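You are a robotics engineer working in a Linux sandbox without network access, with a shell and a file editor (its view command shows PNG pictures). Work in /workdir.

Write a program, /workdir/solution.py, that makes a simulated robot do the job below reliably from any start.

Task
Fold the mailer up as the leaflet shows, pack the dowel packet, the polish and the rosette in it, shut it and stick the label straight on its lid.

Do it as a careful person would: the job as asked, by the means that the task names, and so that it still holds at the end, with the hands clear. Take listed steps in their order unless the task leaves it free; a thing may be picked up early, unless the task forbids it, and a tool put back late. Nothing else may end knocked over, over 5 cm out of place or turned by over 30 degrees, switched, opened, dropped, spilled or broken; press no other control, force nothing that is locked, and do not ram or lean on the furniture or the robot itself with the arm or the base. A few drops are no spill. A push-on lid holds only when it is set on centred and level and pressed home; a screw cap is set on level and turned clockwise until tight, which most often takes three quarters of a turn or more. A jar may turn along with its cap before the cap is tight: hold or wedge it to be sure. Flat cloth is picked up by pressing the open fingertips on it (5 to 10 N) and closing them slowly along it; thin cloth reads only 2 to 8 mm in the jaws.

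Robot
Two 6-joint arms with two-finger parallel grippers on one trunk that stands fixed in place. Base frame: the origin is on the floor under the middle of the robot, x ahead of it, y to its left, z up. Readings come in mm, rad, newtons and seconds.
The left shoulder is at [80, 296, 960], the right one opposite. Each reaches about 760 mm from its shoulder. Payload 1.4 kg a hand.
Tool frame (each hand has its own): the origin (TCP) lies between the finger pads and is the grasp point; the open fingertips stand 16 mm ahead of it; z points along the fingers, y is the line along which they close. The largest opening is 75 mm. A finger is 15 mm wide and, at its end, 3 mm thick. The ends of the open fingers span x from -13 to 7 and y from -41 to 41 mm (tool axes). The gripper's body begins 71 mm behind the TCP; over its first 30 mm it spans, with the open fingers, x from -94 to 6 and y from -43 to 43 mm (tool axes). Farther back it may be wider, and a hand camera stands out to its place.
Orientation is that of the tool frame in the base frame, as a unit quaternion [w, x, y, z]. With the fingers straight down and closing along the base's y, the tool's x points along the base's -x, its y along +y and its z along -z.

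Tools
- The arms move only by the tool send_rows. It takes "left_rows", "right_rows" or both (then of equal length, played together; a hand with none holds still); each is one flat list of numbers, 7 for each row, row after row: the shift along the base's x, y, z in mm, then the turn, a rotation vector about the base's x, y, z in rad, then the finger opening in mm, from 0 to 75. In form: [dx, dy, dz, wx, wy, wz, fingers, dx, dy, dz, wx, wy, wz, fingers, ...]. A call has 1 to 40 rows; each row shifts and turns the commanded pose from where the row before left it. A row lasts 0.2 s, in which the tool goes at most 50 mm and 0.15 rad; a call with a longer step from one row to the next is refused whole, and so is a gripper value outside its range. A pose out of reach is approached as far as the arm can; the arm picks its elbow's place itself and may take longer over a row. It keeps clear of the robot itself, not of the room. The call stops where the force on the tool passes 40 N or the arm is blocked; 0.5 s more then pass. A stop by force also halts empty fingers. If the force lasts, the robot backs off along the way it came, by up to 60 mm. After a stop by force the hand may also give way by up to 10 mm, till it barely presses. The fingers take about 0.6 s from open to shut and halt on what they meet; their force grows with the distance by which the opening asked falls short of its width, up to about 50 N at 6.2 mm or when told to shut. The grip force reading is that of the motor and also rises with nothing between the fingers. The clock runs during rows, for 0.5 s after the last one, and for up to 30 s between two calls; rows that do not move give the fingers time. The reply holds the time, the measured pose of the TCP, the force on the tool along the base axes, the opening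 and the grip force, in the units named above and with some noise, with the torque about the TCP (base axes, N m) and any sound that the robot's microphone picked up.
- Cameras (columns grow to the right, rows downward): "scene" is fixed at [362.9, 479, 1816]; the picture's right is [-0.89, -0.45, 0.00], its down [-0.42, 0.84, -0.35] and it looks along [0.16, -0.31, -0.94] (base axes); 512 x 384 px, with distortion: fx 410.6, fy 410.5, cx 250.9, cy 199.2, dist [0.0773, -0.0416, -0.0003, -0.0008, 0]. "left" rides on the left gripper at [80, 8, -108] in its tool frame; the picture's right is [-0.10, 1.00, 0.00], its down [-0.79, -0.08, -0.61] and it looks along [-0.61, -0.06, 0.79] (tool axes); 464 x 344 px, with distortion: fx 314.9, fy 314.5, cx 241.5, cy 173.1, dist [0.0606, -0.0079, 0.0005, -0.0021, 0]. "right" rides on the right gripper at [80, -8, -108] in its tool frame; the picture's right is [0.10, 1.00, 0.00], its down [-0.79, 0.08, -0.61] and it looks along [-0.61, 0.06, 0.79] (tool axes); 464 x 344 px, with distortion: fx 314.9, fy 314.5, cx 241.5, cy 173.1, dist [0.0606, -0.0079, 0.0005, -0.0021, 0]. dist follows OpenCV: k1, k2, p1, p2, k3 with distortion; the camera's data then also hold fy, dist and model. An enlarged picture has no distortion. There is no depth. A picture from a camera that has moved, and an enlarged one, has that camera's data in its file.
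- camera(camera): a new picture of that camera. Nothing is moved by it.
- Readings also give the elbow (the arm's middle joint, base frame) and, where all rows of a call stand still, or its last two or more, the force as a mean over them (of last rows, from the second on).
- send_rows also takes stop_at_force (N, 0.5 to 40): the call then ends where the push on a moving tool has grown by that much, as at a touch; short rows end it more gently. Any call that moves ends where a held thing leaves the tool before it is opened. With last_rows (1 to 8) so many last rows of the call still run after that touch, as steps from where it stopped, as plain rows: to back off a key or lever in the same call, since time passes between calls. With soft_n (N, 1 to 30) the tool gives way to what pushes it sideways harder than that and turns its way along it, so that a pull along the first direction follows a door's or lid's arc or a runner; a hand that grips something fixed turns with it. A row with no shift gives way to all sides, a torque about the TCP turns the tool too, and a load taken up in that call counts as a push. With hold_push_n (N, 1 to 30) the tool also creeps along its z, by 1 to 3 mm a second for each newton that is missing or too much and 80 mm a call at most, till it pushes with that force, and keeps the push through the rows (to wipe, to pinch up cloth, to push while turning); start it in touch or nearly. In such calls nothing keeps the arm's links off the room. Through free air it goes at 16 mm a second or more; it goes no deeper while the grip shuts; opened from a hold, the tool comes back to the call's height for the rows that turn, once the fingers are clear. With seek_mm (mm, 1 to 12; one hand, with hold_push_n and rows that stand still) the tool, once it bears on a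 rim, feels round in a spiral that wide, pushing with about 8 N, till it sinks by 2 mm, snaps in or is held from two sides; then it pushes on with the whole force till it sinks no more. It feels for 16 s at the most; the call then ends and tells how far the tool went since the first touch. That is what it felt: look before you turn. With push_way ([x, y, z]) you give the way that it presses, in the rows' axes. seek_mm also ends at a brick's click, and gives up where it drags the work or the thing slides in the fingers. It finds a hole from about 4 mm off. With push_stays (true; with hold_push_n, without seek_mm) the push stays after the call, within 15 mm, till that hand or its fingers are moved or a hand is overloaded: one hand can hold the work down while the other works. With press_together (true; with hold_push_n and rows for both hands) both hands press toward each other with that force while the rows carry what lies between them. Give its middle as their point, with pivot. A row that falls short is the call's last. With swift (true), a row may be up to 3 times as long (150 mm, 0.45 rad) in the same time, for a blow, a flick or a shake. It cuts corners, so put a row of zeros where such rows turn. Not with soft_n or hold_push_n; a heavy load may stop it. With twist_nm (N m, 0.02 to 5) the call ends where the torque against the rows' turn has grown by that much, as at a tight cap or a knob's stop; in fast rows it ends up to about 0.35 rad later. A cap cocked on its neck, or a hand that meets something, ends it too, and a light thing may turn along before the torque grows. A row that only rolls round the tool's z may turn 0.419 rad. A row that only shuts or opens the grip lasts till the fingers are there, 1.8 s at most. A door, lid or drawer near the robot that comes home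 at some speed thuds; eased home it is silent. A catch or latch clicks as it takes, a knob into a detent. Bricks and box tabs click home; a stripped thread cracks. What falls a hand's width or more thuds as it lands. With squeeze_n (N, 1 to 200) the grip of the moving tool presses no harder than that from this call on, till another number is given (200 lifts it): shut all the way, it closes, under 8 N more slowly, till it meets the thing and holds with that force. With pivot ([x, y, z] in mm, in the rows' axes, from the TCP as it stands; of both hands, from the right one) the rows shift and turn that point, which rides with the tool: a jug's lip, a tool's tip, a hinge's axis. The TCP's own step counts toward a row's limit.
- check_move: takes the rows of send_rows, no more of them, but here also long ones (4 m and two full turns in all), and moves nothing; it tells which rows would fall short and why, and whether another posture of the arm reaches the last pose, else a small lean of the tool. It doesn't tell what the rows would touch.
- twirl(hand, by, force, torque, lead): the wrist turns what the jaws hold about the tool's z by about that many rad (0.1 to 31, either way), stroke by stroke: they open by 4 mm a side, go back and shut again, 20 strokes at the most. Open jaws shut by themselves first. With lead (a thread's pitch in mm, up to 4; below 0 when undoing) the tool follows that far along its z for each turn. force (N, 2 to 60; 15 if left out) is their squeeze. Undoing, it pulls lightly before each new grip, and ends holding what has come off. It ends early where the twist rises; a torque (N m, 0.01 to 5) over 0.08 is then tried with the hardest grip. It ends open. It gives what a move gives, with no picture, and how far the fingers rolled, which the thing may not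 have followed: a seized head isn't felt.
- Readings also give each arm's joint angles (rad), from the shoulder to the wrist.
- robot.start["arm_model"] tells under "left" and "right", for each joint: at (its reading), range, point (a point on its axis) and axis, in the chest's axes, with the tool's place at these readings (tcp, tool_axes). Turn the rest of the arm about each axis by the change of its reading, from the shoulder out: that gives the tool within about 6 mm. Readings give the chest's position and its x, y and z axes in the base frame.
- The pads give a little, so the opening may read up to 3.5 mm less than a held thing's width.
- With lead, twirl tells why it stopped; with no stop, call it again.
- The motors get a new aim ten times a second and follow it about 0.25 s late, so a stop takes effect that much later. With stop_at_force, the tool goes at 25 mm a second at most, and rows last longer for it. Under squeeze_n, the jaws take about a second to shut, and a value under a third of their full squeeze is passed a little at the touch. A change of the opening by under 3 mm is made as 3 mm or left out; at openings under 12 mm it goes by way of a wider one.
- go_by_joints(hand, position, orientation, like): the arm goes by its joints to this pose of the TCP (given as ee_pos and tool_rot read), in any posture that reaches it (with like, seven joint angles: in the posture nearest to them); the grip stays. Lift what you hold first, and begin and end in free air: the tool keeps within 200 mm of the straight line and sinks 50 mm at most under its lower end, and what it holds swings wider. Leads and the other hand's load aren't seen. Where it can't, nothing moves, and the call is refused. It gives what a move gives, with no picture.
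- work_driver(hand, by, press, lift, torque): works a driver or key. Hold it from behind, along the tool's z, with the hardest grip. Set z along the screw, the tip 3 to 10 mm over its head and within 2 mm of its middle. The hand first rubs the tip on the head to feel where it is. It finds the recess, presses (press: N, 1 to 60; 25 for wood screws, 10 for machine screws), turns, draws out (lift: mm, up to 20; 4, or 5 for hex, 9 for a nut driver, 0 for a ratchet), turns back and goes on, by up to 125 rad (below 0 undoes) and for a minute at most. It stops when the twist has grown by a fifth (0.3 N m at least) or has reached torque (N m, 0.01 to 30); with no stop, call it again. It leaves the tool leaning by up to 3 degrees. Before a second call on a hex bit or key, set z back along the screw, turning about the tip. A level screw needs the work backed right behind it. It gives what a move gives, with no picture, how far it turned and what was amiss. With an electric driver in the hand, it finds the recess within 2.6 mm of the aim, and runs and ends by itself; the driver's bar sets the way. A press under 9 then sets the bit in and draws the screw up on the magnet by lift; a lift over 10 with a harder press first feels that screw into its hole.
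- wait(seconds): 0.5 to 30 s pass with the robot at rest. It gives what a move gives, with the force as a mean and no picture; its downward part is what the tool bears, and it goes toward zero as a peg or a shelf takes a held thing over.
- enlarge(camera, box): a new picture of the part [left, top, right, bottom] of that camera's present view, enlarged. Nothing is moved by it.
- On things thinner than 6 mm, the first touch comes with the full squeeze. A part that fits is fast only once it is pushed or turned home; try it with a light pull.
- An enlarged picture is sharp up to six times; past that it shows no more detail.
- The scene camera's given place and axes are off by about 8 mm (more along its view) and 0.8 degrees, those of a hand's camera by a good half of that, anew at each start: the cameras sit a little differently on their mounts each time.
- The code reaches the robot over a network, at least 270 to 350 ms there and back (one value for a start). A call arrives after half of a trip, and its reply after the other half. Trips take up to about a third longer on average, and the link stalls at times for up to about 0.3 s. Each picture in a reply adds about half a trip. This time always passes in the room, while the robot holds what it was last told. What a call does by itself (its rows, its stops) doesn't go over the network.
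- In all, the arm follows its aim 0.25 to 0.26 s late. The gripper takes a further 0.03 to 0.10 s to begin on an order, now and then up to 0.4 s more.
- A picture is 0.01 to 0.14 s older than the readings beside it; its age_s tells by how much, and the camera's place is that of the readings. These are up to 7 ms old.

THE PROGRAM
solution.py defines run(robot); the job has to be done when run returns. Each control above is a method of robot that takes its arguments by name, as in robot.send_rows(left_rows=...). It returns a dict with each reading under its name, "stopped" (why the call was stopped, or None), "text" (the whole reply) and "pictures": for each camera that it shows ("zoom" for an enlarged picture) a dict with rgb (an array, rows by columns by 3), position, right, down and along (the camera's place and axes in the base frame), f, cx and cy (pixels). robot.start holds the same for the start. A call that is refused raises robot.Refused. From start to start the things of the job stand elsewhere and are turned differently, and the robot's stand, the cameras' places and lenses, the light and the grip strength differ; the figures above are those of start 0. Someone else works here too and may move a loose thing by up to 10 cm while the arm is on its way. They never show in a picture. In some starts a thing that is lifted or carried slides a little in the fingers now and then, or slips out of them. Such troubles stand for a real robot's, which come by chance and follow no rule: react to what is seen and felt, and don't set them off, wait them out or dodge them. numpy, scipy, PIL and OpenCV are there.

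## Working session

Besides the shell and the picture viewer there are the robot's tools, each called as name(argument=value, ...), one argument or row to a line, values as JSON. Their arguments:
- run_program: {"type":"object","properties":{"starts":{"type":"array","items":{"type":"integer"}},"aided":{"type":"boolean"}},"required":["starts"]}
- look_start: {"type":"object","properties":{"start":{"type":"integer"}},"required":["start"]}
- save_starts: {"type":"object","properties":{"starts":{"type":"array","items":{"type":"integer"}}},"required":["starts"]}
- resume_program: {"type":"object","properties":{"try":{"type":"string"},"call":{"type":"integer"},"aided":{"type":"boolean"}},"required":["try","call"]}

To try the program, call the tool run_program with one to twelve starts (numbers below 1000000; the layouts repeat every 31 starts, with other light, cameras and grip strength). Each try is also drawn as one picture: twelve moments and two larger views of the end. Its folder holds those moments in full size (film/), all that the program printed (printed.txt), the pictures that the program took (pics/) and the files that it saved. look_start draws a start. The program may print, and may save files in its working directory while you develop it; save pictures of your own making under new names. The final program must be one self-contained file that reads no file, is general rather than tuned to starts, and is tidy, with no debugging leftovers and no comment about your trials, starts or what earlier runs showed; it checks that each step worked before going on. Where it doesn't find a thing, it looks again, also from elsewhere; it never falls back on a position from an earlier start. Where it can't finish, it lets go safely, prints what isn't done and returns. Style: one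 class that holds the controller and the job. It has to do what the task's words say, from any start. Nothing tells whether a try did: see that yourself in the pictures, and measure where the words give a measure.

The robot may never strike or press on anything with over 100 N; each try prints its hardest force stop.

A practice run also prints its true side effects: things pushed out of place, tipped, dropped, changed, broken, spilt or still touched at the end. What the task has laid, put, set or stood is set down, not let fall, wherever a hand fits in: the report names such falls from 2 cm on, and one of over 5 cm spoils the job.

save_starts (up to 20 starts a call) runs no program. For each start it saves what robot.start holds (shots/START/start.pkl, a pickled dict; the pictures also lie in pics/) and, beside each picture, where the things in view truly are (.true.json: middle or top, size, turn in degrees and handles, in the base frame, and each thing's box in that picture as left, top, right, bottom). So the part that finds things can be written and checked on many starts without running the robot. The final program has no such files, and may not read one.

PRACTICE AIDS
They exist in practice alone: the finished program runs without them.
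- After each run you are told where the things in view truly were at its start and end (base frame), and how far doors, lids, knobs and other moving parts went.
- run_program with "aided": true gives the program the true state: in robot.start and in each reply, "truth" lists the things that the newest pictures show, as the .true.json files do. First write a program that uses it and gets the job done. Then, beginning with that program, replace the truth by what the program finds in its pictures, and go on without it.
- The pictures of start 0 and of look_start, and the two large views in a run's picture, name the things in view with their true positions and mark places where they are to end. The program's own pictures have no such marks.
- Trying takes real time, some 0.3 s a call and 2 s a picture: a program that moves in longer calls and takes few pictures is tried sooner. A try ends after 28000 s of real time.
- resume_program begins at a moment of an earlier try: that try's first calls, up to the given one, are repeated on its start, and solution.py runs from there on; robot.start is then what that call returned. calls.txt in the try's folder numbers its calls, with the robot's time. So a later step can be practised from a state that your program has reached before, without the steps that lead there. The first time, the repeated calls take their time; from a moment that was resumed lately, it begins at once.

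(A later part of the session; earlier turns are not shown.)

```bash
cd /workdir/dev; cat src/60_fold.py
```

```text
    # ---------------------------------------------------------------- the ways of the fingers

    @staticmethod
    def base_area(xs=(-70, 70), ys=(-36, 36)):
        return [(*xs, *ys, 0)]

    @staticmethod
    def side_areas(angles):
        """Where the side walls can be held down while they lie flat."""
        return [(s * inner, s * outer, -38, 38, drawback) for side, s in SIDES.items()
                for inner, outer, drawback in ((103, 140, 2), (158, 190, 3))
                if angles[f"{side} outer wall"] < 4 and bend_of(angles, side) < 8]

    def scoop_work(self, angles, name):
        """The pad of an open finger catches the far edge of a row of flat panels and lifts them round a crease."""
        panel = PANELS[name]
        push, reach = -panel["out"], ROWS[name][1]

        def script(across, tilt, lean, flip):
            R = pusher(push, tilt, lean, flip)
            hinge = (panel["hinge"] + across * panel["axis"] + flip * 35 * R[:, 1]) * [1, 1, 0] + sole(R, 70) * Z
            way = [stop(hinge - (reach + 5) * push + height * Z, R, 70) for height in (40, 0)]
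            for angle in np.linspace(0, 40, 6):
                tipped = turn(panel["axis"], angle)
                force = tipped @ (5 * push + (angle > 0) * panel["moment"] / reach * Z)
                way.append(stop(hinge - reach * tipped @ push, R, 70, {name: angle}, force))
            return way

        choices = [(abs(lean) / 8 + (tilt - 5) / 6, across, tilt, lean, flip) for across, tilt, lean, flip in
                   product((-27, 27), (5, 14), (-24, -12, 0, 12, 24), (1, -1))]
        return self.lay_out(angles, [name], script, choices, self.presses(self.base_area()))

    def crease_work(self, angles, side):
        """The shut fingers raise a side wall, bend its upper part over the ears and press that down outside them."""
        s, names = SIDES[side], [f"{side} {part}" for part in ("outer wall", "wall top", "inner wall")]
        # The three creases' angles, the fingertips' distance from the last one, and their push.
        marks = [(92, 20, 6, 34, 1.5), (92, 38, 8, 36, 2), (92, 56, 10, 34, 2), (92, 72, 10, 28, 2), (90, 84, 10, 26, 2.5),
                 (74, 72, 8, 23, 1.5), (60, 84, 10, 22, 2), (46, 98, 10, 22, 2.5), (32, 110, 10, 22, 2.5),
                 (17, 122, 10, 22, 3), (2, 138, 10, 22, 3)]

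        def script(across, tilt, lean, flip):
            way = self.swing_way(angles, names[0], 88, -s * across, (tilt, -10), lean, flip)
            R = pusher(-s * X, 17, lean, flip)
            for *folds, reach, push in marks:
                folds = dict(zip(names, folds))
                tip, normal = touching({**angles, **folds}, names[2], vec(s * (153 + reach), across, 0), R, 0)
                way.append(stop(tip, R, 0, folds, push * normal))
            return way + [stop(tip - 25 * normal, R), stop(tip - 25 * normal + 25 * s * X + 20 * Z, R)]

        choices = [(lean / 10 + (45 - tilt) / 5 + abs(y) / 12, y, tilt, -s * lean, flip) for y, tilt, lean, flip in
                   product((-24, -12, 0), (45, 35), (5, 15, 25, 35), (1, -1))]
        return self.lay_out(angles, row_and_ears(side), script, choices, self.presses(self.base_area((-10 * s, -70 * s))))

    def notch_work(self, angles):
        """The fingers spread in the front wall's notch and lift the wall."""
        hinge = PANELS["front wall"]["hinge"]

        def script(share, lean, flip):
            R = pusher(X, 0, lean, flip)
            way = [stop(vec(0, -105, height), R) for height in (40, 0)]
            for angle in np.linspace(0, 45, 6):
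                tipped = turn(X, -angle)
                grip = hinge + tipped @ (-46 * Y)
                held = turn(X, -share * angle)
                way.append(stop(grip + held @ vec(0, -6.4, -1.5), held @ R, 18, {"front wall": angle},
                                tipped @ Z * min(angle / 8, 1) * PANELS["front wall"]["moment"] / 46))
            return way

        choices = [(10 * (0.6 - share) + abs(lean) / 3, share, lean, flip)
                   for share, lean, flip in product((0.6, 0.4, 0.2), (-2, -8, -15), (1, -1))]
        return self.lay_out(angles, ["front wall"], script, choices, self.presses(self.base_area(ys=(-30, 15))))

    @staticmethod
    def swing_way(angles, name, top, across, tilts, lean, flip):
        """The shut fingers go under the end of a raised row of panels and push it round its first crease."""
        panel, rest, (last, length, near) = PANELS[name], angles[name], ROWS[name]
        way = []
        for angle in rest + (top - rest) * np.linspace(0, 1, int((top - rest) / 14) + 3) ** 1.2:
            reach = np.interp(angle, (75, 120), (length - 13, near))
            point = (panel["hinge"] + across * panel["axis"] + reach * panel["out"]) * [1, 1, 0]
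            chain = [n for n in PANELS[last]["chain"]
                     if name in PANELS[n]["chain"] and (point - PANELS[n]["hinge"]) @ panel["out"] > 0]
            R = pusher(-panel["out"], np.interp(angle, (45, 130), tilts), lean, flip)
            push = spring(name, rest, angle) / (reach + 3)
            folds = {**bowed(angles, chain[:-1], point, push), name: angle}
            tip, normal = touching({**angles, **folds}, chain[0], point, R, 0)
            tip[2] = max(tip[2], 1.5 + sole(R))
            way.append(stop(tip, R, 0, folds, push * normal))
        first = way[0]
        outside = first["tip"] + np.interp(rest, (15, 60), (26, 14)) * panel["out"] + 14 * max(-cos(rest), 0) * Z
        return [stop(outside + 45 * Z + 8 * panel["out"], first["R"]), stop(outside, first["R"])] + way

    def swing_work(self, angles, name, top):
        areas = self.side_areas(angles) + ([] if top > 130 else self.base_area())
        offsets = (-75, -30, 30, 75) if name == "front wall" else (-52, 0, 52)
        choices = [(abs(lean) / 10 + abs(tilts[0] - 45) / 5, across, tilts, lean, flip) for across, tilts, lean, flip in
                   product(offsets, ((45, 45), (45, 20), (35, 0)), (-35, -15, 0, 15, 35), (1, -1))]
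        return self.lay_out(angles, [name], partial(self.swing_way, angles, name, top), choices, self.presses(areas))

    @staticmethod
    def upright(angles):
        """How far the back wall may rise without bringing the wings into the way of a side wall that is still straight."""
        straight = any(bend_of(angles, side) < 55 for side in SIDES)
        return max(89 - 0.53 * angles["lid"], 80) if straight else 90

    def lean_work(self, angles):
        """A back wall that has risen too far is pushed back by way of its lid."""
        def script(across, tilt, lean, flip):
            R, way = pusher(Y, tilt, lean, flip), []
            for share in np.linspace(-0.1, 1, 6):
                folds = {"back wall": angles["back wall"] + share * (self.upright(angles) - 18 - angles["back wall"]),
                         "lid": angles["lid"] - 9 * share}
                tip, normal = touching({**angles, **folds}, "lid", vec(across, 185, CARD), R, 0)
                way.append(stop(tip, R, 0, folds, abs(share) * normal))
            return [stop(way[0]["tip"] - 12 * Y - back * R[:, 2], R) for back in (45, 0)] + way

        choices = [(abs(lean) / 10 + abs(across) / 40, across, tilt, lean, flip)
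                   for across, tilt, lean, flip in product((-45, 0, 45), (35, 45, 55), (-30, -15, 0, 15, 30), (1, -1))]
        return self.lay_out(angles, ["lid"], script, choices, self.presses(self.base_area() + self.side_areas(angles)))

    def upright_work(self, angles, name):
        """A creased wall that has been pushed back is pushed upright: the back wall by way of a wing of its lid."""
        if name == "front wall":
            return self.swing_work(angles, name, 93)

        def script(side, tilt, lean, flip):
            R, way = pusher(-Y, tilt, -SIDES[side] * lean, flip), []
            for angle in np.linspace(angles[name] - 3, self.upright(angles) + 1, 6):
                tip, normal = touching({**angles, name: angle}, f"{side} wing", vec(SIDES[side] * 106, 165, 0), R, 0)
                way.append(stop(tip, R, 0, {name: angle}, 0.4 * normal))
            return [stop(way[0]["tip"] + 10 * Y - back * R[:, 2], R) for back in (45, 0)] + way

        choices = [(abs(lean - 50) / 10, side, tilt, lean, flip)
                   for side, tilt, lean, flip in product(SIDES, (-10, 5, 20, 35), (20, 35, 50, 65), (1, -1))]
        return self.lay_out(angles, [name], script, choices, self.presses(self.base_area() + self.side_areas(angles)))

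    @staticmethod
    def flap_way(angles, name, top, along, reach, lever, gives, slope, veer, roll):
        """The shut fingers sweep an ear or a wing round toward the panel that bears it, which gives way a little."""
        panel, rest, wall = PANELS[name], angles[name], PANELS[name]["parent"]
        point, inward = vec(panel["hinge"][0], along, 0) + reach * panel["out"], -PANELS[wall]["out"]
        way = []
        for angle in np.linspace(rest, top, 10):
            give = np.interp(angle - rest, (0, 15), (0, 1)) * np.interp(angle, (20, 90, 150), gives)
            folds = {name: angle, wall: angles[wall] + give}
            R = tool_axes(-panel["out"] * cos(slope) - Z * sin(slope), inward) @ turn(Z, roll)
            R = turn(cross(panel["out"], inward), np.interp(angle, (30, 130), veer)) @ R
            tip, normal = touching({**angles, **folds}, name, point, R, 0)
            way.append(stop(tip, R, 0, folds, normal * spring(name, rest, angle) / lever))
        first = way[0]
        outside = first["tip"] + 10 * (panel["out"] * sin(rest) - inward * cos(rest))
        return [stop(outside - back * first["R"][:, 2], first["R"]) for back in (55, 0)] + way

    @staticmethod
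    def flap_choices(slopes, veers):
        return [(abs(slope - slopes[2]) / 15 + abs(veer[0] - veers[0][0]) / 10 + (roll % 180 > 0), slope, veer, roll)
                for slope, veer, roll in product(slopes, veers, range(0, 360, 45))]

    def ear_work(self, angles, name):
        script = partial(self.flap_way, angles, name, 158, 1.05 * PANELS[name]["hinge"][1], 31, 31, (6, 0, -10))
        choices = self.flap_choices((30, 42, 55, 70), ((0, 0), (0, 30), (-20, -20), (-20, 10), (15, 35)))
        return self.lay_out(angles, [name], script, choices, self.presses(self.base_area() + self.side_areas(angles)))

    def wing_work(self, angles, name):
        """The fingers come from the front and begin on the wing's edge, for the lid yields first to a push nearer in."""
        script = partial(self.flap_way, angles, name, 163, 149, 31, 26, (10, 0, -17))
        choices = self.flap_choices((15, 23, 31, 42), ((42, 42), (42, 25), (52, 52), (35, 55), (32, 32)))
        cards = [card_points({**pushed_back(angles), name: angle}) for angle in np.linspace(angles[name], 163, 10)]
        return dict(self.lay_out(angles, [name], script, choices), holds=self.clear_of([self.clamps(SIDES, True)], cards))

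    def roll_work(self, angles, side):
        """One finger raises a creased side wall and backs it, while the other pushes its inner part over and down."""
        s, names = SIDES[side], [f"{side} {part}" for part in ("outer wall", "wall top", "inner wall")]
        outer, top, inner = (angles[name] for name in names)
        # The two upper creases' angles, the pad's distance from the last one, the hand's least tilt, the push.
        steps = [*np.linspace((top, inner, 38, 10, 0), (80, 70, 43, 10, 2.2), 6),
                 (76, 86, 38, 5, 2.4), (68, 104, 32, 0, 2.4), (64, 116, 27, 0, 2.4)]

        def script(across, flatter, lean, flip):
            way, steep = [], np.interp(top + inner, (55, 80), (60, 50)) - flatter
            for angle in np.linspace(outer - 3, 89, 5):
                R = pusher(-s * X, np.interp(angle, (40, 80), (45, steep)), lean, flip)
                pad, normal = touching({**angles, names[0]: angle}, names[0], vec(s * 133, across, 0), R, -flip)
                way.append(stop(pad + flip * 37 * R[:, 1], R, 74, {names[0]: angle}, normal * (angle - outer) / 35))
            for *folds, reach, least, push in steps:
                folds, point = dict(zip(names, (89, *folds))), vec(s * (153 + reach), across, 0)
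                x, _, z = placed({**angles, **folds}, names[2], point)
                slant = max(least, heading((96 - s * x, z - 41)))
                R = pusher(-s * X, slant, lean, flip)
                pad, normal = touching({**angles, **folds}, names[2], point, R, flip)
                opening = (max(95 - s * pad[0], 0) + 1) / cos(slant)
                way.append(stop(pad - flip * opening / 2 * R[:, 1], R, opening, folds, normal * push - 2 * s * X))
            first = way[0]
            start = [stop(first["tip"] + 8 * s * X - back * first["R"][:, 2], first["R"], 74) for back in (50, 0)]
            return start + way + [stop(way[-1]["tip"] - 55 * R[:, 2], R, 24, folds)]

        choices = [(lean / 10 + abs(y) / 12 + flatter / 2, y, flatter, -s * lean, flip) for y, flatter, lean, flip in
                   product((-24, -12, 0, 12), (0, 5), (5, 15, 25, 35), (1, -1))]
        return self.lay_out(angles, row_and_ears(side), script, choices, self.presses(self.base_area((-10 * s, -70 * s))),
                            *[self.clamps([OTHER[side]])] * int(locked(angles, OTHER[side])))

    def tuck_work(self, angles, top):
        """While the other hand holds the lid, the shut fingers push the tuck round, at first by its edge."""
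        rest = angles["tuck"]

        def script(across, tilt, lean, flip):
            R, way = pusher(Y, tilt, lean, flip), []
            for angle in np.linspace(rest, top, 9):
                tip, normal = touching({**angles, "tuck": angle}, "tuck", vec(across, 237, 0), R, 0)
                way.append(stop(tip, R, 0, {"tuck": angle}, normal * spring("tuck", rest, angle) / 23))
            outside = way[0]["tip"] - 10 * unit(way[0]["force"])
            return [stop(outside + back * (Z - 0.4 * R[:, 2]), R) for back in (35, 0)] + way

        choices = [(abs(lean) / 10 + abs(across) / 20 + abs(tilt - 35) / 4, across, tilt, lean, flip) for across, tilt, lean, flip in
                   product((-30, 0, 30), (20, 28, 35, 45), (-30, -15, 0, 15, 30), (1, -1))]
        return self.lay_out(angles, ["tuck"], script, choices, self.clamps(lid=panel_frames(angles)["lid"]))

    def enter_work(self, angles):
        """The fingers straddle the crease between lid and tuck, squeeze the tuck past the front wall and press the lid home."""
        upright = 90 - angles["back wall"]
        lid, tuck = angles["lid"] - upright, angles["tuck"]
        seat = np.clip(lid + 8, 40, 50)
        # The lid's and the tuck's angles, the front pad's distance from their crease, the tilt, the jaws' slack, the push.
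        marks = [(lid, tuck, 34, -12, 7, 0), (0.6 * lid + 0.4 * seat - 2, tuck + 14, 35, -12, 7, 0.9),
                 (0.15 * lid + 0.85 * seat - 1, tuck + 3, 35, -11, 6, 1.6), (seat - 5, 83, 36, 0.8 * seat - 44, 4, 1.8),
                 (seat + 5, 108, 35, 0.8 * seat - 42, 4, 2)]

        def script(least, lean, flip):
            way, corner = [], -7 * abs(sin(lean))
            for *folds, reach, tilt, slack, push in marks:
                folds, tilt = {"lid": folds[0] + upright, "tuck": folds[1]}, max(tilt, least)
                frames, R = panel_frames({**angles, **folds}), pusher(Y, tilt, lean, flip)
                (top, on_top), (front, on_front), closing = frames["lid"], frames["tuck"], flip * R[:, 1]
                pad = front @ vec(0, 204 + reach, 0) + on_front
                opening = min((on_top - pad) @ top[:, 2] / (closing @ top[:, 2]) + slack, 70)
                way.append(stop(pad + opening / 2 * closing + corner * R[:, 2], R, opening, folds, -push * Z))
            back = (pad + opening * closing - on_top) @ top
            for *folds, tilt, opening, push in [(54, 108, tilt + 46 - seat, opening, 2.2), (70, 108, tilt + 62 - seat, opening, 2.2),
                                                (78, 97, 6, 62, 3), (85, 93, 0, 68, 3.5), (91, 90, 0, 68, 4)]:
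                folds, R = {"lid": folds[0] + upright, "tuck": folds[1]}, pusher(Y, tilt, lean, flip)
                tip = placed({**angles, **folds}, "lid", back) + R @ vec(0, -flip * opening / 2, corner)
                way.append(stop(tip, R, opening, folds, -push * Z))
            return [stop(way[0]["tip"] + height * Z, pusher(Y, max(tilt, least), lean, flip), way[0]["opening"])
                    for height, tilt in ((45, 10), (18, -4))] + way

        choices = [(lean ** 2 / 25 + (least + 12) ** 2 / 20, least, lean, flip)
                   for least, lean, flip in product((-12, -7, -3, 0), (-20, -10, 0, 10, 20), (1, -1))]
        return self.lay_out(angles, ["lid", "front wall"], script, choices)

    def home_work(self, angles):
        """Both fingertips press the lid home near its front edge."""
        def script(across, tilt, flip):
            R, way = pusher(X, 0, tilt, flip), []
            for angle, push in zip(np.linspace(angles["lid"] - 2, 91, 5), (0, 3, 4, 4, 6)):
                tip = placed({**angles, "lid": angle}, "lid", vec(across, 184, 0)) + sole(R) * Z
                way.append(stop(tip, R, 28, {"lid": angle}, -push * Z))
            return [stop(way[0]["tip"] + height * Z, R, 28) for height in (45, 10)] + way

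        choices = [(abs(tilt) / 10 + abs(across) / 10, across, tilt, flip)
                   for across, tilt, flip in product((-25, 0, 25), range(-45, 46, 15), (1, -1))]
        return self.lay_out(angles, ["lid"], script, choices)

    def grips(self, name):
        """Headings and leans in which the right hand can take a thing off the table, with their room to spare."""
        thing, (length, width, _) = self.things[name], THINGS[name]
        found = np.array(list(product(thing["yaw"] + np.arange(0, 360, 90 if width else 15), range(10, 61, 5))))
        tips, Rs = (np.array(part) for part in zip(*(grip_pose(thing["middle"] * [1, 1, 0] + TABLE * Z, *grip) for grip in found)))
        q, slack = self.solve("right", np.stack([tips, tips + 70 * Z], 1), Rs[:, None])
        self.map_room(without=name)
        gaps = self.gaps(self.balls("right", q, 72.0), *self.surroundings("right")[:2]) + 9 * (np.arange(len(RADII)) < 6)
        self.map_room()
        spare = np.minimum(gaps.min((1, 2)), 60 * slack.min(1) - 3)
        return found[spare > 2], np.minimum(spare[spare > 2], 10)

    def pack_work(self, angles, name):
        """The right hand, leaning away from the lid, sets a thing down in the tray, clear of what is packed."""
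        (length, width, height), (grips, spare), rng = THINGS[name], self.grips(name), np.random.default_rng(2)
        if not len(grips):
            raise Failure(f"the {name} is out of reach")
        card, packed = cKDTree(card_points(angles)), cKDTree(np.concatenate([[1e3 * Z], *self.packed.values()]))

        def script(x, y, heading, lean, grip, yaw):
            tip, R = grip_pose(vec(x, y, CARD + 1 + length / 2 * abs(sin(lean - grip[1]))), heading, lean)
            opening = (length if abs(cos(yaw - heading)) > 0.5 or not width else width) + 9
            return [stop(tip + share * (Z - lean / 90 * Y), R, opening) for share in (95, 65, 40, 20, 0)]

        choices = []
        for n in rng.integers(len(grips), size=1500):
            x, y, heading, lean = rng.normal((*SPOTS[name], 0, grips[n, 1]), (6, 5, 12 if width else 20, 8))
            settings = x, y, heading, lean, grips[n], heading + self.things[name]["yaw"] - grips[n, 0]
            way, body = script(*settings), block((x, y), THINGS[name], settings[-1]) + (CARD - TABLE) * Z
            balls = np.array([s["tip"] + (HAND[:, :3] + np.outer(HAND[:, 3], Y) * s["opening"] / 2) @ s["R"].T for s in way])
            over_floor = balls[..., 2] > 15
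            gap = min((card.query(balls)[0] - HAND[:, 4])[over_floor].min(), (packed.query(balls)[0] - HAND[:, 4]).min() + 3,
                      packed.query(body)[0].min(), *(np.r_[70, 49] - body[:, :2].max(0)), *(body[:, :2].min(0) + [70, 46]))
            if gap > 0 and abs(lean - grips[n, 1]) < 16:
                choices.append((20 - 2 * min(gap, 6) - spare[n] / 2 + abs(lean - grips[n, 1]) / 5
                                + np.hypot(*(vec(x, y) - SPOTS[name])) / 4 - 5, *settings))
        if not choices:
            raise Failure(f"there is no room for the {name}")
        return dict(self.lay_out(angles, ["base"], script, sorted(choices, key=lambda choice: choice[0])[:120]), hands=["right"])

    def peel_way(self, tilt, lean, flip):
        """The fingertips' places on their way round the label's free end and up off the feeder, and the hand's axes."""
        middle, yaw = self.label
        inward = -turn(Z, yaw) @ X
        marks = np.array([(-45, 45), (-30, 0), (0, 0), (9, 22), (15, 36), (21, 50), (21, 85)])
        return middle + (LABEL[1] / 2 - OVERHANG) * inward + marks @ [inward, Z], pusher(inward, tilt, lean, flip)

    @staticmethod
    def lay_way(side, grip, reach=OVERHANG, aside=0.0, skew=0.0):
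        """The label's far edge goes onto the lid, the rest is lowered round that edge, and the open jaws draw back."""
        ahead, R = side * Y, pusher(side * Y, 52, grip[1] + skew, grip[2])
        far = LABEL_SPOT + LABEL[1] / 2 * ahead - aside * cross(Z, ahead)
        tips = [far + reach * (Z * sin(slope) - ahead * cos(slope)) + height * Z
                for slope, height in ((38, 60), (38, 22), (38, 0), (23, 0), (11, 0), (3, 0))]
        opened = tips[-1] + 8 * grip[2] * R[:, 1]
        return [stop(tip, R) for tip in tips] + [stop(opened - back * ahead + up * Z, R, 16)
                                                 for back, up in ((0, 0), (30, 0), (50, 45))]

    def label_grips(self):
        """The hand that best reaches the label on its feeder, and the grips in which it can take it, with their drawbacks."""
        found = []
        for hand, *grip in product(SIDES, (44, 52, 60), (-20, 0, 20), (1, -1)):
            q, slack = self.solve(hand, *self.peel_way(*grip))
            gaps = self.gaps(self.balls(hand, q, 34.0), *self.surroundings(hand)[:2])[:, 22:]
            spare = min(gaps.min(), 80 * slack.min() - 4, 10)
            if spare > 0:
                found.append((10 - spare + abs(grip[0] - 52) / 4 + abs(grip[1]) / 5, hand, grip))
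        if not found:
            raise Failure("the label is out of reach")
        return min(found)[1], [(drawback, grip) for drawback, hand, grip in found if hand == min(found)[1]]

    def label_work(self, angles, hand, grips):
        """A hand lays the label on the lid, from the front or from behind."""
        choices = [(drawback, side, grip) for drawback, grip in grips for side in (1, -1)]
        return dict(self.lay_out(angles, ["base"], self.lay_way, choices), hands=[hand])

    def dab_work(self, angles, middle):
        """Both fingertips press the label down, from one end to the other."""
        def script(side, lean, flip):
            R = pusher(X, 0, lean, flip)
            tips = [middle + side * y * Y + sole(R) * Z for y in (30, 10, -10, -30)]
            return [stop(tip, R, 28) for tip in (tips[0] + 45 * Z, *tips, tips[-1] + 45 * Z)]

        choices = [(abs(lean) / 10 + (side < 0), side, lean, flip)
                   for side, lean, flip in product((1, -1), range(-45, 46, 15), (1, -1))]
        return self.lay_out(angles, ["base"], script, choices)
```

```bash
cd /workdir/dev; cat src/70_do.py
```

```text
    # ---------------------------------------------------------------- working on the card

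    def at(self, tip, R=None, opening=None, force=None, **_):
        """A stop for a move, from its values in the box's frame."""
        M, origin = box_frame(self.place)
        pushes = force is not None and force.any()
        return origin + M @ tip, None if R is None else M @ R, opening, M @ force if pushes else None

    def tip(self, hand):
        M, origin = box_frame(self.place)
        return (self.pose(hand)[0] - origin) @ M

    def touch_down(self, hand, tip):
        """Lower the fingers till they bear on what lies at about this place; tells how much higher they are."""
        self.move(hand, self.at(tip + 8 * Z), step=12, exact=3)
        self.move(hand, self.at(tip + 3 * Z), exact=1.2)
        self.move(hand, self.at(tip, force=-3 * Z), self.at(tip, force=-5 * Z))
        self.st(hand, "touch")
        return (self.tip(hand)[2] - tip[2]) * Z

    def take_hold(self, hand, tip, force):
        """Press the mailer down with a force or, with none, clamp its wall."""
        if not force:
            if self.move(hand, self.at(tip), step=12, exact=1.5):
                self.move(hand, (None, None, 0), rest=2)
            if not 0.8 < self.width(hand) < 15:
                raise Failure(f"the {hand} hand missed its hold")
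            return
        self.move(hand, self.at(tip + 5 * Z), step=12, exact=2.5)
        press = [self.at(tip, force=-share * force * Z) for share in (0, 0.3, 0.6, 1)]
        if not self.move(hand, *press, step=6):
            raise Failure(f"the {hand} hand cannot hold the mailer down")

    def let_go(self, hand, hold):
        if hold[0]["opening"] == CLAMP:
            self.move(hand, (None, None, CLAMP), rest=1)
        self.move(hand, self.at(hold[0]["tip"] + 4 * Z), self.at(**hold[1]), step=12)

    def follow(self, hand, way, extra=None):
        """Go along a way stop by stop, adding to an extra push where the fingers lag; tells how many stops were reached."""
        extra = 0 * Z if extra is None else extra
        for i, s in enumerate(way):
            for again in (True, False):
                free = self.move(hand, self.at(**{**s, "force": s["force"] + extra}), step=12)
                self.st(hand, f"{[round(a) for a in s['folds'].values()]} plan {s['force'].round(1)} extra {extra.round(1)}")
                self.watch()
                lag = s["tip"] - self.tip(hand)
                if np.linalg.norm(lag) > (26 if free and again else 17 if free or again else 7):
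                    return i
                J = box_frame(self.place)[0].T @ self.true_pose(hand, self.aim[hand])[2][:3]
                extra[:] = limited(extra + 0.7 * np.linalg.solve(J / STIFFNESS @ J.T + 0.3 * np.eye(3), lag), 3)
                if np.linalg.norm(lag) < (3 if s is way[-1] or not free else 12):
                    break
        return len(way)

    def swing(self, hand, way):
        self.move(hand, self.at(**way[1]), step=12, exact=1.5)
        reached = self.follow(hand, way[2:])
        self.peek()
        self.retrace(hand, way[:reached + 3])

    def sweep(self, hand, way):
        """Push a stiff flap round, the harder the less it yields, and keep up with the holding hand as that gives way."""
        def target(s):
            held, axes = self.pose(OTHER[hand])
            return rest + (held - rest) * [1, 1, 0] + exp(log(axes @ rest_axes.T) * Z) @ (self.at(**s)[0] - rest)

        (rest, rest_axes), extra = self.pose(OTHER[hand]), 0 * Z
        self.move(hand, self.at(**way[1]), step=12, exact=1.5)
        self.move(hand, self.at(way[2]["tip"]))
        for i in range(3, len(way)):
            _, R, _, force = self.at(**way[i])
            spin = cross(unit(self.at(**way[i - 1])[3]), unit(force))
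            extra = exp(spin) @ extra
            for _ in range(4):
                self.move(hand, (target(way[i]), R, 0, force + extra), step=12)
                lag = cross(unit(spin), cross(target(way[i]) - self.pose(hand)[0], unit(spin)))
                outward = unit(cross(force, spin))
                self.st(hand, f"{[round(a) for a in way[i]['folds'].values()]} plan {way[i]['force'].round(1)} extra {(extra @ box_frame(self.place)[0]).round(1)} lag {lag @ unit(force):.1f}/{np.linalg.norm(lag):.1f} held {((target(way[i]) - self.at(**way[i])[0]) @ box_frame(self.place)[0]).round(1)}")
                self.watch()
                extra = limited(extra + 0.12 * lag - outward * max((extra + 0.12 * lag) @ outward - 0.8, 0), 4)
                if lag @ unit(force) < 3:
                    break
            if lag @ unit(force) < -13:
                return self.move(hand, (self.pose(hand)[0] - 60 * R[:, 2],), step=10)
            if lag @ unit(force) > 10:
                break
        self.peek()
        self.retrace(hand, way[:i + 1])

    def retrace(self, hand, way):
        """Go back along a way, so that the card springs back gently."""
        self.move(hand, *(self.at(**{**s, "force": None}) for s in way[-2::-1]), step=25)

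    def crease(self, hand, way):
        self.move(hand, self.at(**way[1]), step=12, exact=1.5)
        reached = self.follow(hand, way[2:-2])
        if reached < len(way) - 7:
            return self.retrace(hand, way[:reached + 3])
        self.move(hand, *(self.at(**s) for s in way[-2:]), step=10)
        self.peek()

    def roll(self, hand, way):
        """The jaws rise as they close on the double wall, so that its tab clears the base, and pinch it till it clicks."""
        self.move(hand, self.at(**way[1]), step=12, exact=1.5)
        inward, clicks = np.sign(way[6]["force"]) * X, self.clicks
        reached = self.follow(hand, way[2:6] + shifted(way[6:7], 6 * inward))
        way = shifted(way, np.clip((self.tip(hand) - way[6]["tip"]) @ inward - 1, -2, 5) * inward)
        reached += self.follow(hand, way[7:-4]) if reached == 5 else 0
        if reached < len(way) - 7:
            tip, R = self.pose(hand)
            return self.move(hand, (tip, None, 74), (tip - 60 * R[:, 2],), step=8)
        self.move(hand, *(self.at(**s) for s in way[-4:-1]), step=2.5, rest=1, squeeze_n=20)
        for pinch in range(3):
            self.move(hand, (None, None, 0), rest=4, squeeze_n=20)
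            self.st(hand, "pinched")
            self.peek()
            self.move(hand, self.at(self.tip(hand), force=-4 * Z), rest=2, step=3, squeeze_n=8)
            self.move(hand, self.at(self.tip(hand)), (None, None, 15), step=1.5, rest=2)
            self.st(hand, "eased")
            self.peek()
            if self.clicks > clicks:
                break
            self.move(hand, self.at(self.tip(hand) + 5 * Z, None, 18), step=3)
        self.move(hand, (None, None, way[-1]["opening"]), self.at(**way[-1]), step=8)

    def scoop(self, hand, way):
        way = shifted(way, self.touch_down(hand, way[1]["tip"]))
        self.move(hand, self.at(way[2]["tip"], force=1.3 * way[2]["force"] - 3 * Z), step=3, rest=2)
        self.st(hand, "loaded")
        self.move(hand, *(self.at(**s) for s in way[2:]), step=5, rest=2)
        self.st(hand, "up")
        self.peek()
        self.move(hand, self.at(way[-1]["tip"]), self.at(way[-1]["tip"] - 25 * unit(way[2]["force"])), step=8)

    def spread_in_notch(self, hand, tip):
        """Set the shut fingers on the table in the flat front wall's notch and spread them; tells how much higher they are."""
        self.move(hand, self.at(tip + self.touch_down(hand, tip), None, 18, vec(0, 1.5, -4)), step=3, rest=2)
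        self.st(hand, "spread")
        self.closeup(hand)
        return (self.tip(hand)[2] - tip[2]) * Z

    def lift_by_notch(self, hand, way):
        way = shifted(way, self.spread_in_notch(hand, way[1]["tip"]))
        self.follow(hand, way[3:])
        self.closeup(hand)
        self.peek()
        self.move(hand, *(self.at(**{**s, "force": None}) for s in way[-2:4:-1]))
        self.move(hand, (None, None, 0), rest=1)
        self.move(hand, self.at(self.tip(hand) + vec(0, -25, 25)))

    def enter(self, hand, way):
        """The hand's camera shows how far to sink and to squeeze: the tuck has to pass the front wall, yet keep its spring."""
        self.move(hand, self.at(**way[1]), step=12, exact=1.5)
        extra, sunk, squeeze, place = 0 * Z, 0 * Z, 0, self.place
        going = self.follow(hand, way[2:6], extra) == 4
        for s in way[6:-3]:
            for _ in range(4 * going):
                tip = s["tip"] + sunk + squeeze / 2 * np.sign(s["R"][1, 1]) * s["R"][:, 1]
                going = self.follow(hand, [{**s, "tip": tip, "opening": s["opening"] - squeeze}], extra) == 1
                place, lid, tuck = self.wedged(hand, place, s["folds"])
                short, past = s["folds"]["lid"] - lid, lid + self.angles["back wall"] > 154
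                sunk += 0.7 * np.clip(short, -8, 8) * vec(0, -cos(lid), -sin(lid))
                going &= short < 20 and (tuck > 96 or not past)
                if not going or (short < 3 if past else tuck > 106.5 and s is not way[-4]):
                    break
                if tuck <= 106.5 and not past:
                    squeeze = min(squeeze + np.clip((110 - tuck) / 2.2, 3, 6), s["opening"] - 26)
        if going:
            self.follow(hand, shifted(way[-3:], sunk), extra)
            self.move(hand, self.at(way[-1]["tip"] + sunk, force=-6 * Z), rest=3)
            self.peek()
        self.move(hand, self.at(self.tip(hand), None, 70), self.at(self.tip(hand) + 25 * Z), step=6)
        self.move(hand, self.at(**{**way[0], "opening": 70}))
        self.place = place

    def fetch(self, name, grip):
        """Take a thing off the table with the right hand, unless it has been moved; tells whether it is held."""
        middle = self.things[name]["middle"]
        tip, R = grip_pose(middle * [1, 1, 0] + TABLE * Z, *grip)
        self.go("right", tip + 70 * Z, R, 75)
        self.move("right", (tip + 38 * Z,), exact=2)
        pic = self.look("right")
        seen = self.find_things(pic).get(name)
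        aside = np.linalg.norm(cross(unit(seen["middle"] - pic["at"]), middle - pic["at"])) if seen else np.inf
        self.note("before", name, aside, seen and ((seen["middle"] - middle).round(1), seen["match"]))
        if aside < 10 or self.tries[f"pack the {name}"] % 3 == 2 and not 16 < aside < np.inf:
            self.move("right", (tip + 20 * Z,), (tip,), step=8, exact=2)
            self.st("right", "round it")
            if self.pose("right")[0][2] - tip[2] < 6:
                self.move("right", (None, None, 0), rest=3, squeeze_n=11)
                self.st("right", "gripped")
            if not self.holding(name):
                self.move("right", (None, None, 75), rest=1)
        self.move("right", (tip + 70 * Z,), step=10)
        return self.holding(name)

    def put_back(self, thing, grip):
        tip, R = grip_pose(thing["middle"] * [1, 1, 0] + TABLE * Z, *grip)
        self.go("right", tip + 70 * Z, R, load=28)
        self.move("right", (tip,), step=8, exact=2)
        self.move("right", (None, None, 75), rest=2)
        self.move("right", (tip + 70 * Z,))

    def holding(self, name):
        return any(size and -6 < self.width("right") - size < 5 for size in THINGS[name][:2])

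    def set_down(self, name, plan):
        """Carry a thing into the tray and let go of it, unless it has slipped from the fingers."""
        way, (x, y, *_, yaw) = plan["way"], plan["settings"][1:]
        self.go("right", *self.at(**way[0])[:2], load=28)
        self.refine("right")
        self.move("right", self.at(way[1]["tip"]), exact=1.5)
        if not self.holding(name):
            return
        self.move("right", *(self.at(s["tip"]) for s in way[2:]), step=8, exact=2)
        self.st("right", "down")
        self.peek()
        self.packed[name] = block((x, y), THINGS[name], yaw) + (CARD - TABLE) * Z
        self.move("right", (None, None, self.width("right") + 9), rest=3)
        self.move("right", *(self.at(s["tip"]) for s in way[-2::-1]), step=8)

    def peel(self, hand, grip):
        """Take the label by its free end and peel it off the feeder; tells whether it is off."""
        tips, R = self.peel_way(*grip)
        self.go(hand, tips[0], R, 34)
        self.move(hand, (tips[1],), exact=2)
        self.move(hand, (tips[2],), step=8, exact=1.5)
        self.move(hand, (None, None, 0), rest=3)
        self.st(hand, "pinched")
        self.move(hand, *((tip,) for tip in tips[3:]), step=5)
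        self.st(hand, "peeled")
        left = self.find_label(self.zoom(self.label[0], 330))
        return self.width(hand) > 0.15 or left is None or np.linalg.norm(left[0] - self.label[0]) > 10

    def lay(self, hand, side, grip):
        """Carry the label to the lid, see how it sits in the fingers, and lay it on."""
        way = self.lay_way(side, grip)
        self.go(hand, *self.at(**way[0])[:2], load=70)
        self.refine(hand)
        self.move(hand, self.at(**way[1]), exact=1.5)
        way = self.lay_way(side, grip, *self.held_label(hand, side))
        self.move(hand, self.at(**way[1]), exact=1.5)
        self.peek()
        for s in way[2:6]:
            self.move(hand, self.at(**s), step=5, exact=None if s is way[5] else 2)
        self.peek()
        self.carried = {}
        self.move(hand, self.at(**way[6]), step=3, rest=2)
        self.move(hand, self.at(**way[7]), step=3)
        self.move(hand, self.at(**way[8]))

    def dab(self, hand, way):
        for s in way[1:-1]:
            self.move(hand, self.at(s["tip"] + 8 * Z), exact=3)
            self.move(hand, *(self.at(s["tip"], force=-force * Z) for force in (0, 3, 5)), step=4, rest=3)
            self.st(hand, "dab")
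            self.move(hand, self.at(s["tip"] + 12 * Z), step=6)
        self.move(hand, self.at(**way[-1]))

    def carry_out(self, plan, action):
        """One hand holds the card, if need be, while the other works."""
        hand, hold = plan["hand"], plan.get("hold")
        self.note("plan", hand, plan["settings"], plan["score"], *((hold[0]["tip"], hold[0]["R"][:, 2], hold[0]["R"][:, 1], hold[0]["opening"], plan["press"]) if hold else ()))
        self.park(*SIDES)
        if hold:
            self.go(OTHER[hand], *self.at(**hold[1])[:3])
            self.refine(OTHER[hand])
        try:
            if hold:
                self.take_hold(OTHER[hand], hold[0]["tip"], plan["press"])
                self.st(OTHER[hand], "hold")
            self.go(hand, *self.at(**plan["way"][0])[:3])
            self.refine(hand)
            action(hand, plan["way"])
            self.park(hand)
        finally:
            if hold:
                self.let_go(OTHER[hand], hold)

    def slide(self, hand, grip, path):
        """Take the mailer by a handle and slide it through a row of places."""
        def pose(place):
            return self.handle_pose(hand, grip, *box_frame(place))

        self.park(OTHER[hand])
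        tip, R = pose(self.place)
        pressed, spread = grip["R"] is None, 0 < grip["opening"] < 20
        free, held = (0, grip["opening"]) if spread else (grip["opening"], 0)
        self.go(hand, tip - 45 * R[:, 2], R, free)
        self.refine(hand)
        path = uniform_filter1d(np.r_[[self.place], path[1:], path[-1:]], 3, axis=0, mode="nearest")
        if spread and grip["tip"][2] < 5:
            grip = {**grip, "tip": grip["tip"] + self.spread_in_notch(hand, grip["tip"] * [1, 1, 0])}
        elif not self.move(hand, pose(self.place), step=12, exact=None if pressed else 1.2):
            return self.move(hand, (tip - 45 * R[:, 2],))
        self.move(hand, (*pose(self.place), held, -6 * Z if pressed else None), rest=1)
        self.st(hand, "taken")
        for first in range(1, len(path), 4):
            if spread and self.width(hand) > held - 0.6 or not spread and not pressed and self.width(hand) < 0.8:
                break
            stops = []
            for place in path[first:first + 4]:
                ahead = unit(pose(place)[0] - pose(self.place)[0] + 1e-6)
                stops.append((*pose(place), held, 3 * ahead - 6 * Z if pressed else None))
                self.place = place
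            self.move(hand, *stops, step=10)
            self.st(hand, "slid")
        tip, R = self.pose(hand)
        self.place = self.place + (tip - pose(self.place)[0]) * [1, 1, 0]
        self.move(hand, (tip, None, free), rest=1)
        self.move(hand, (tip - 35 * R[:, 2],))
```

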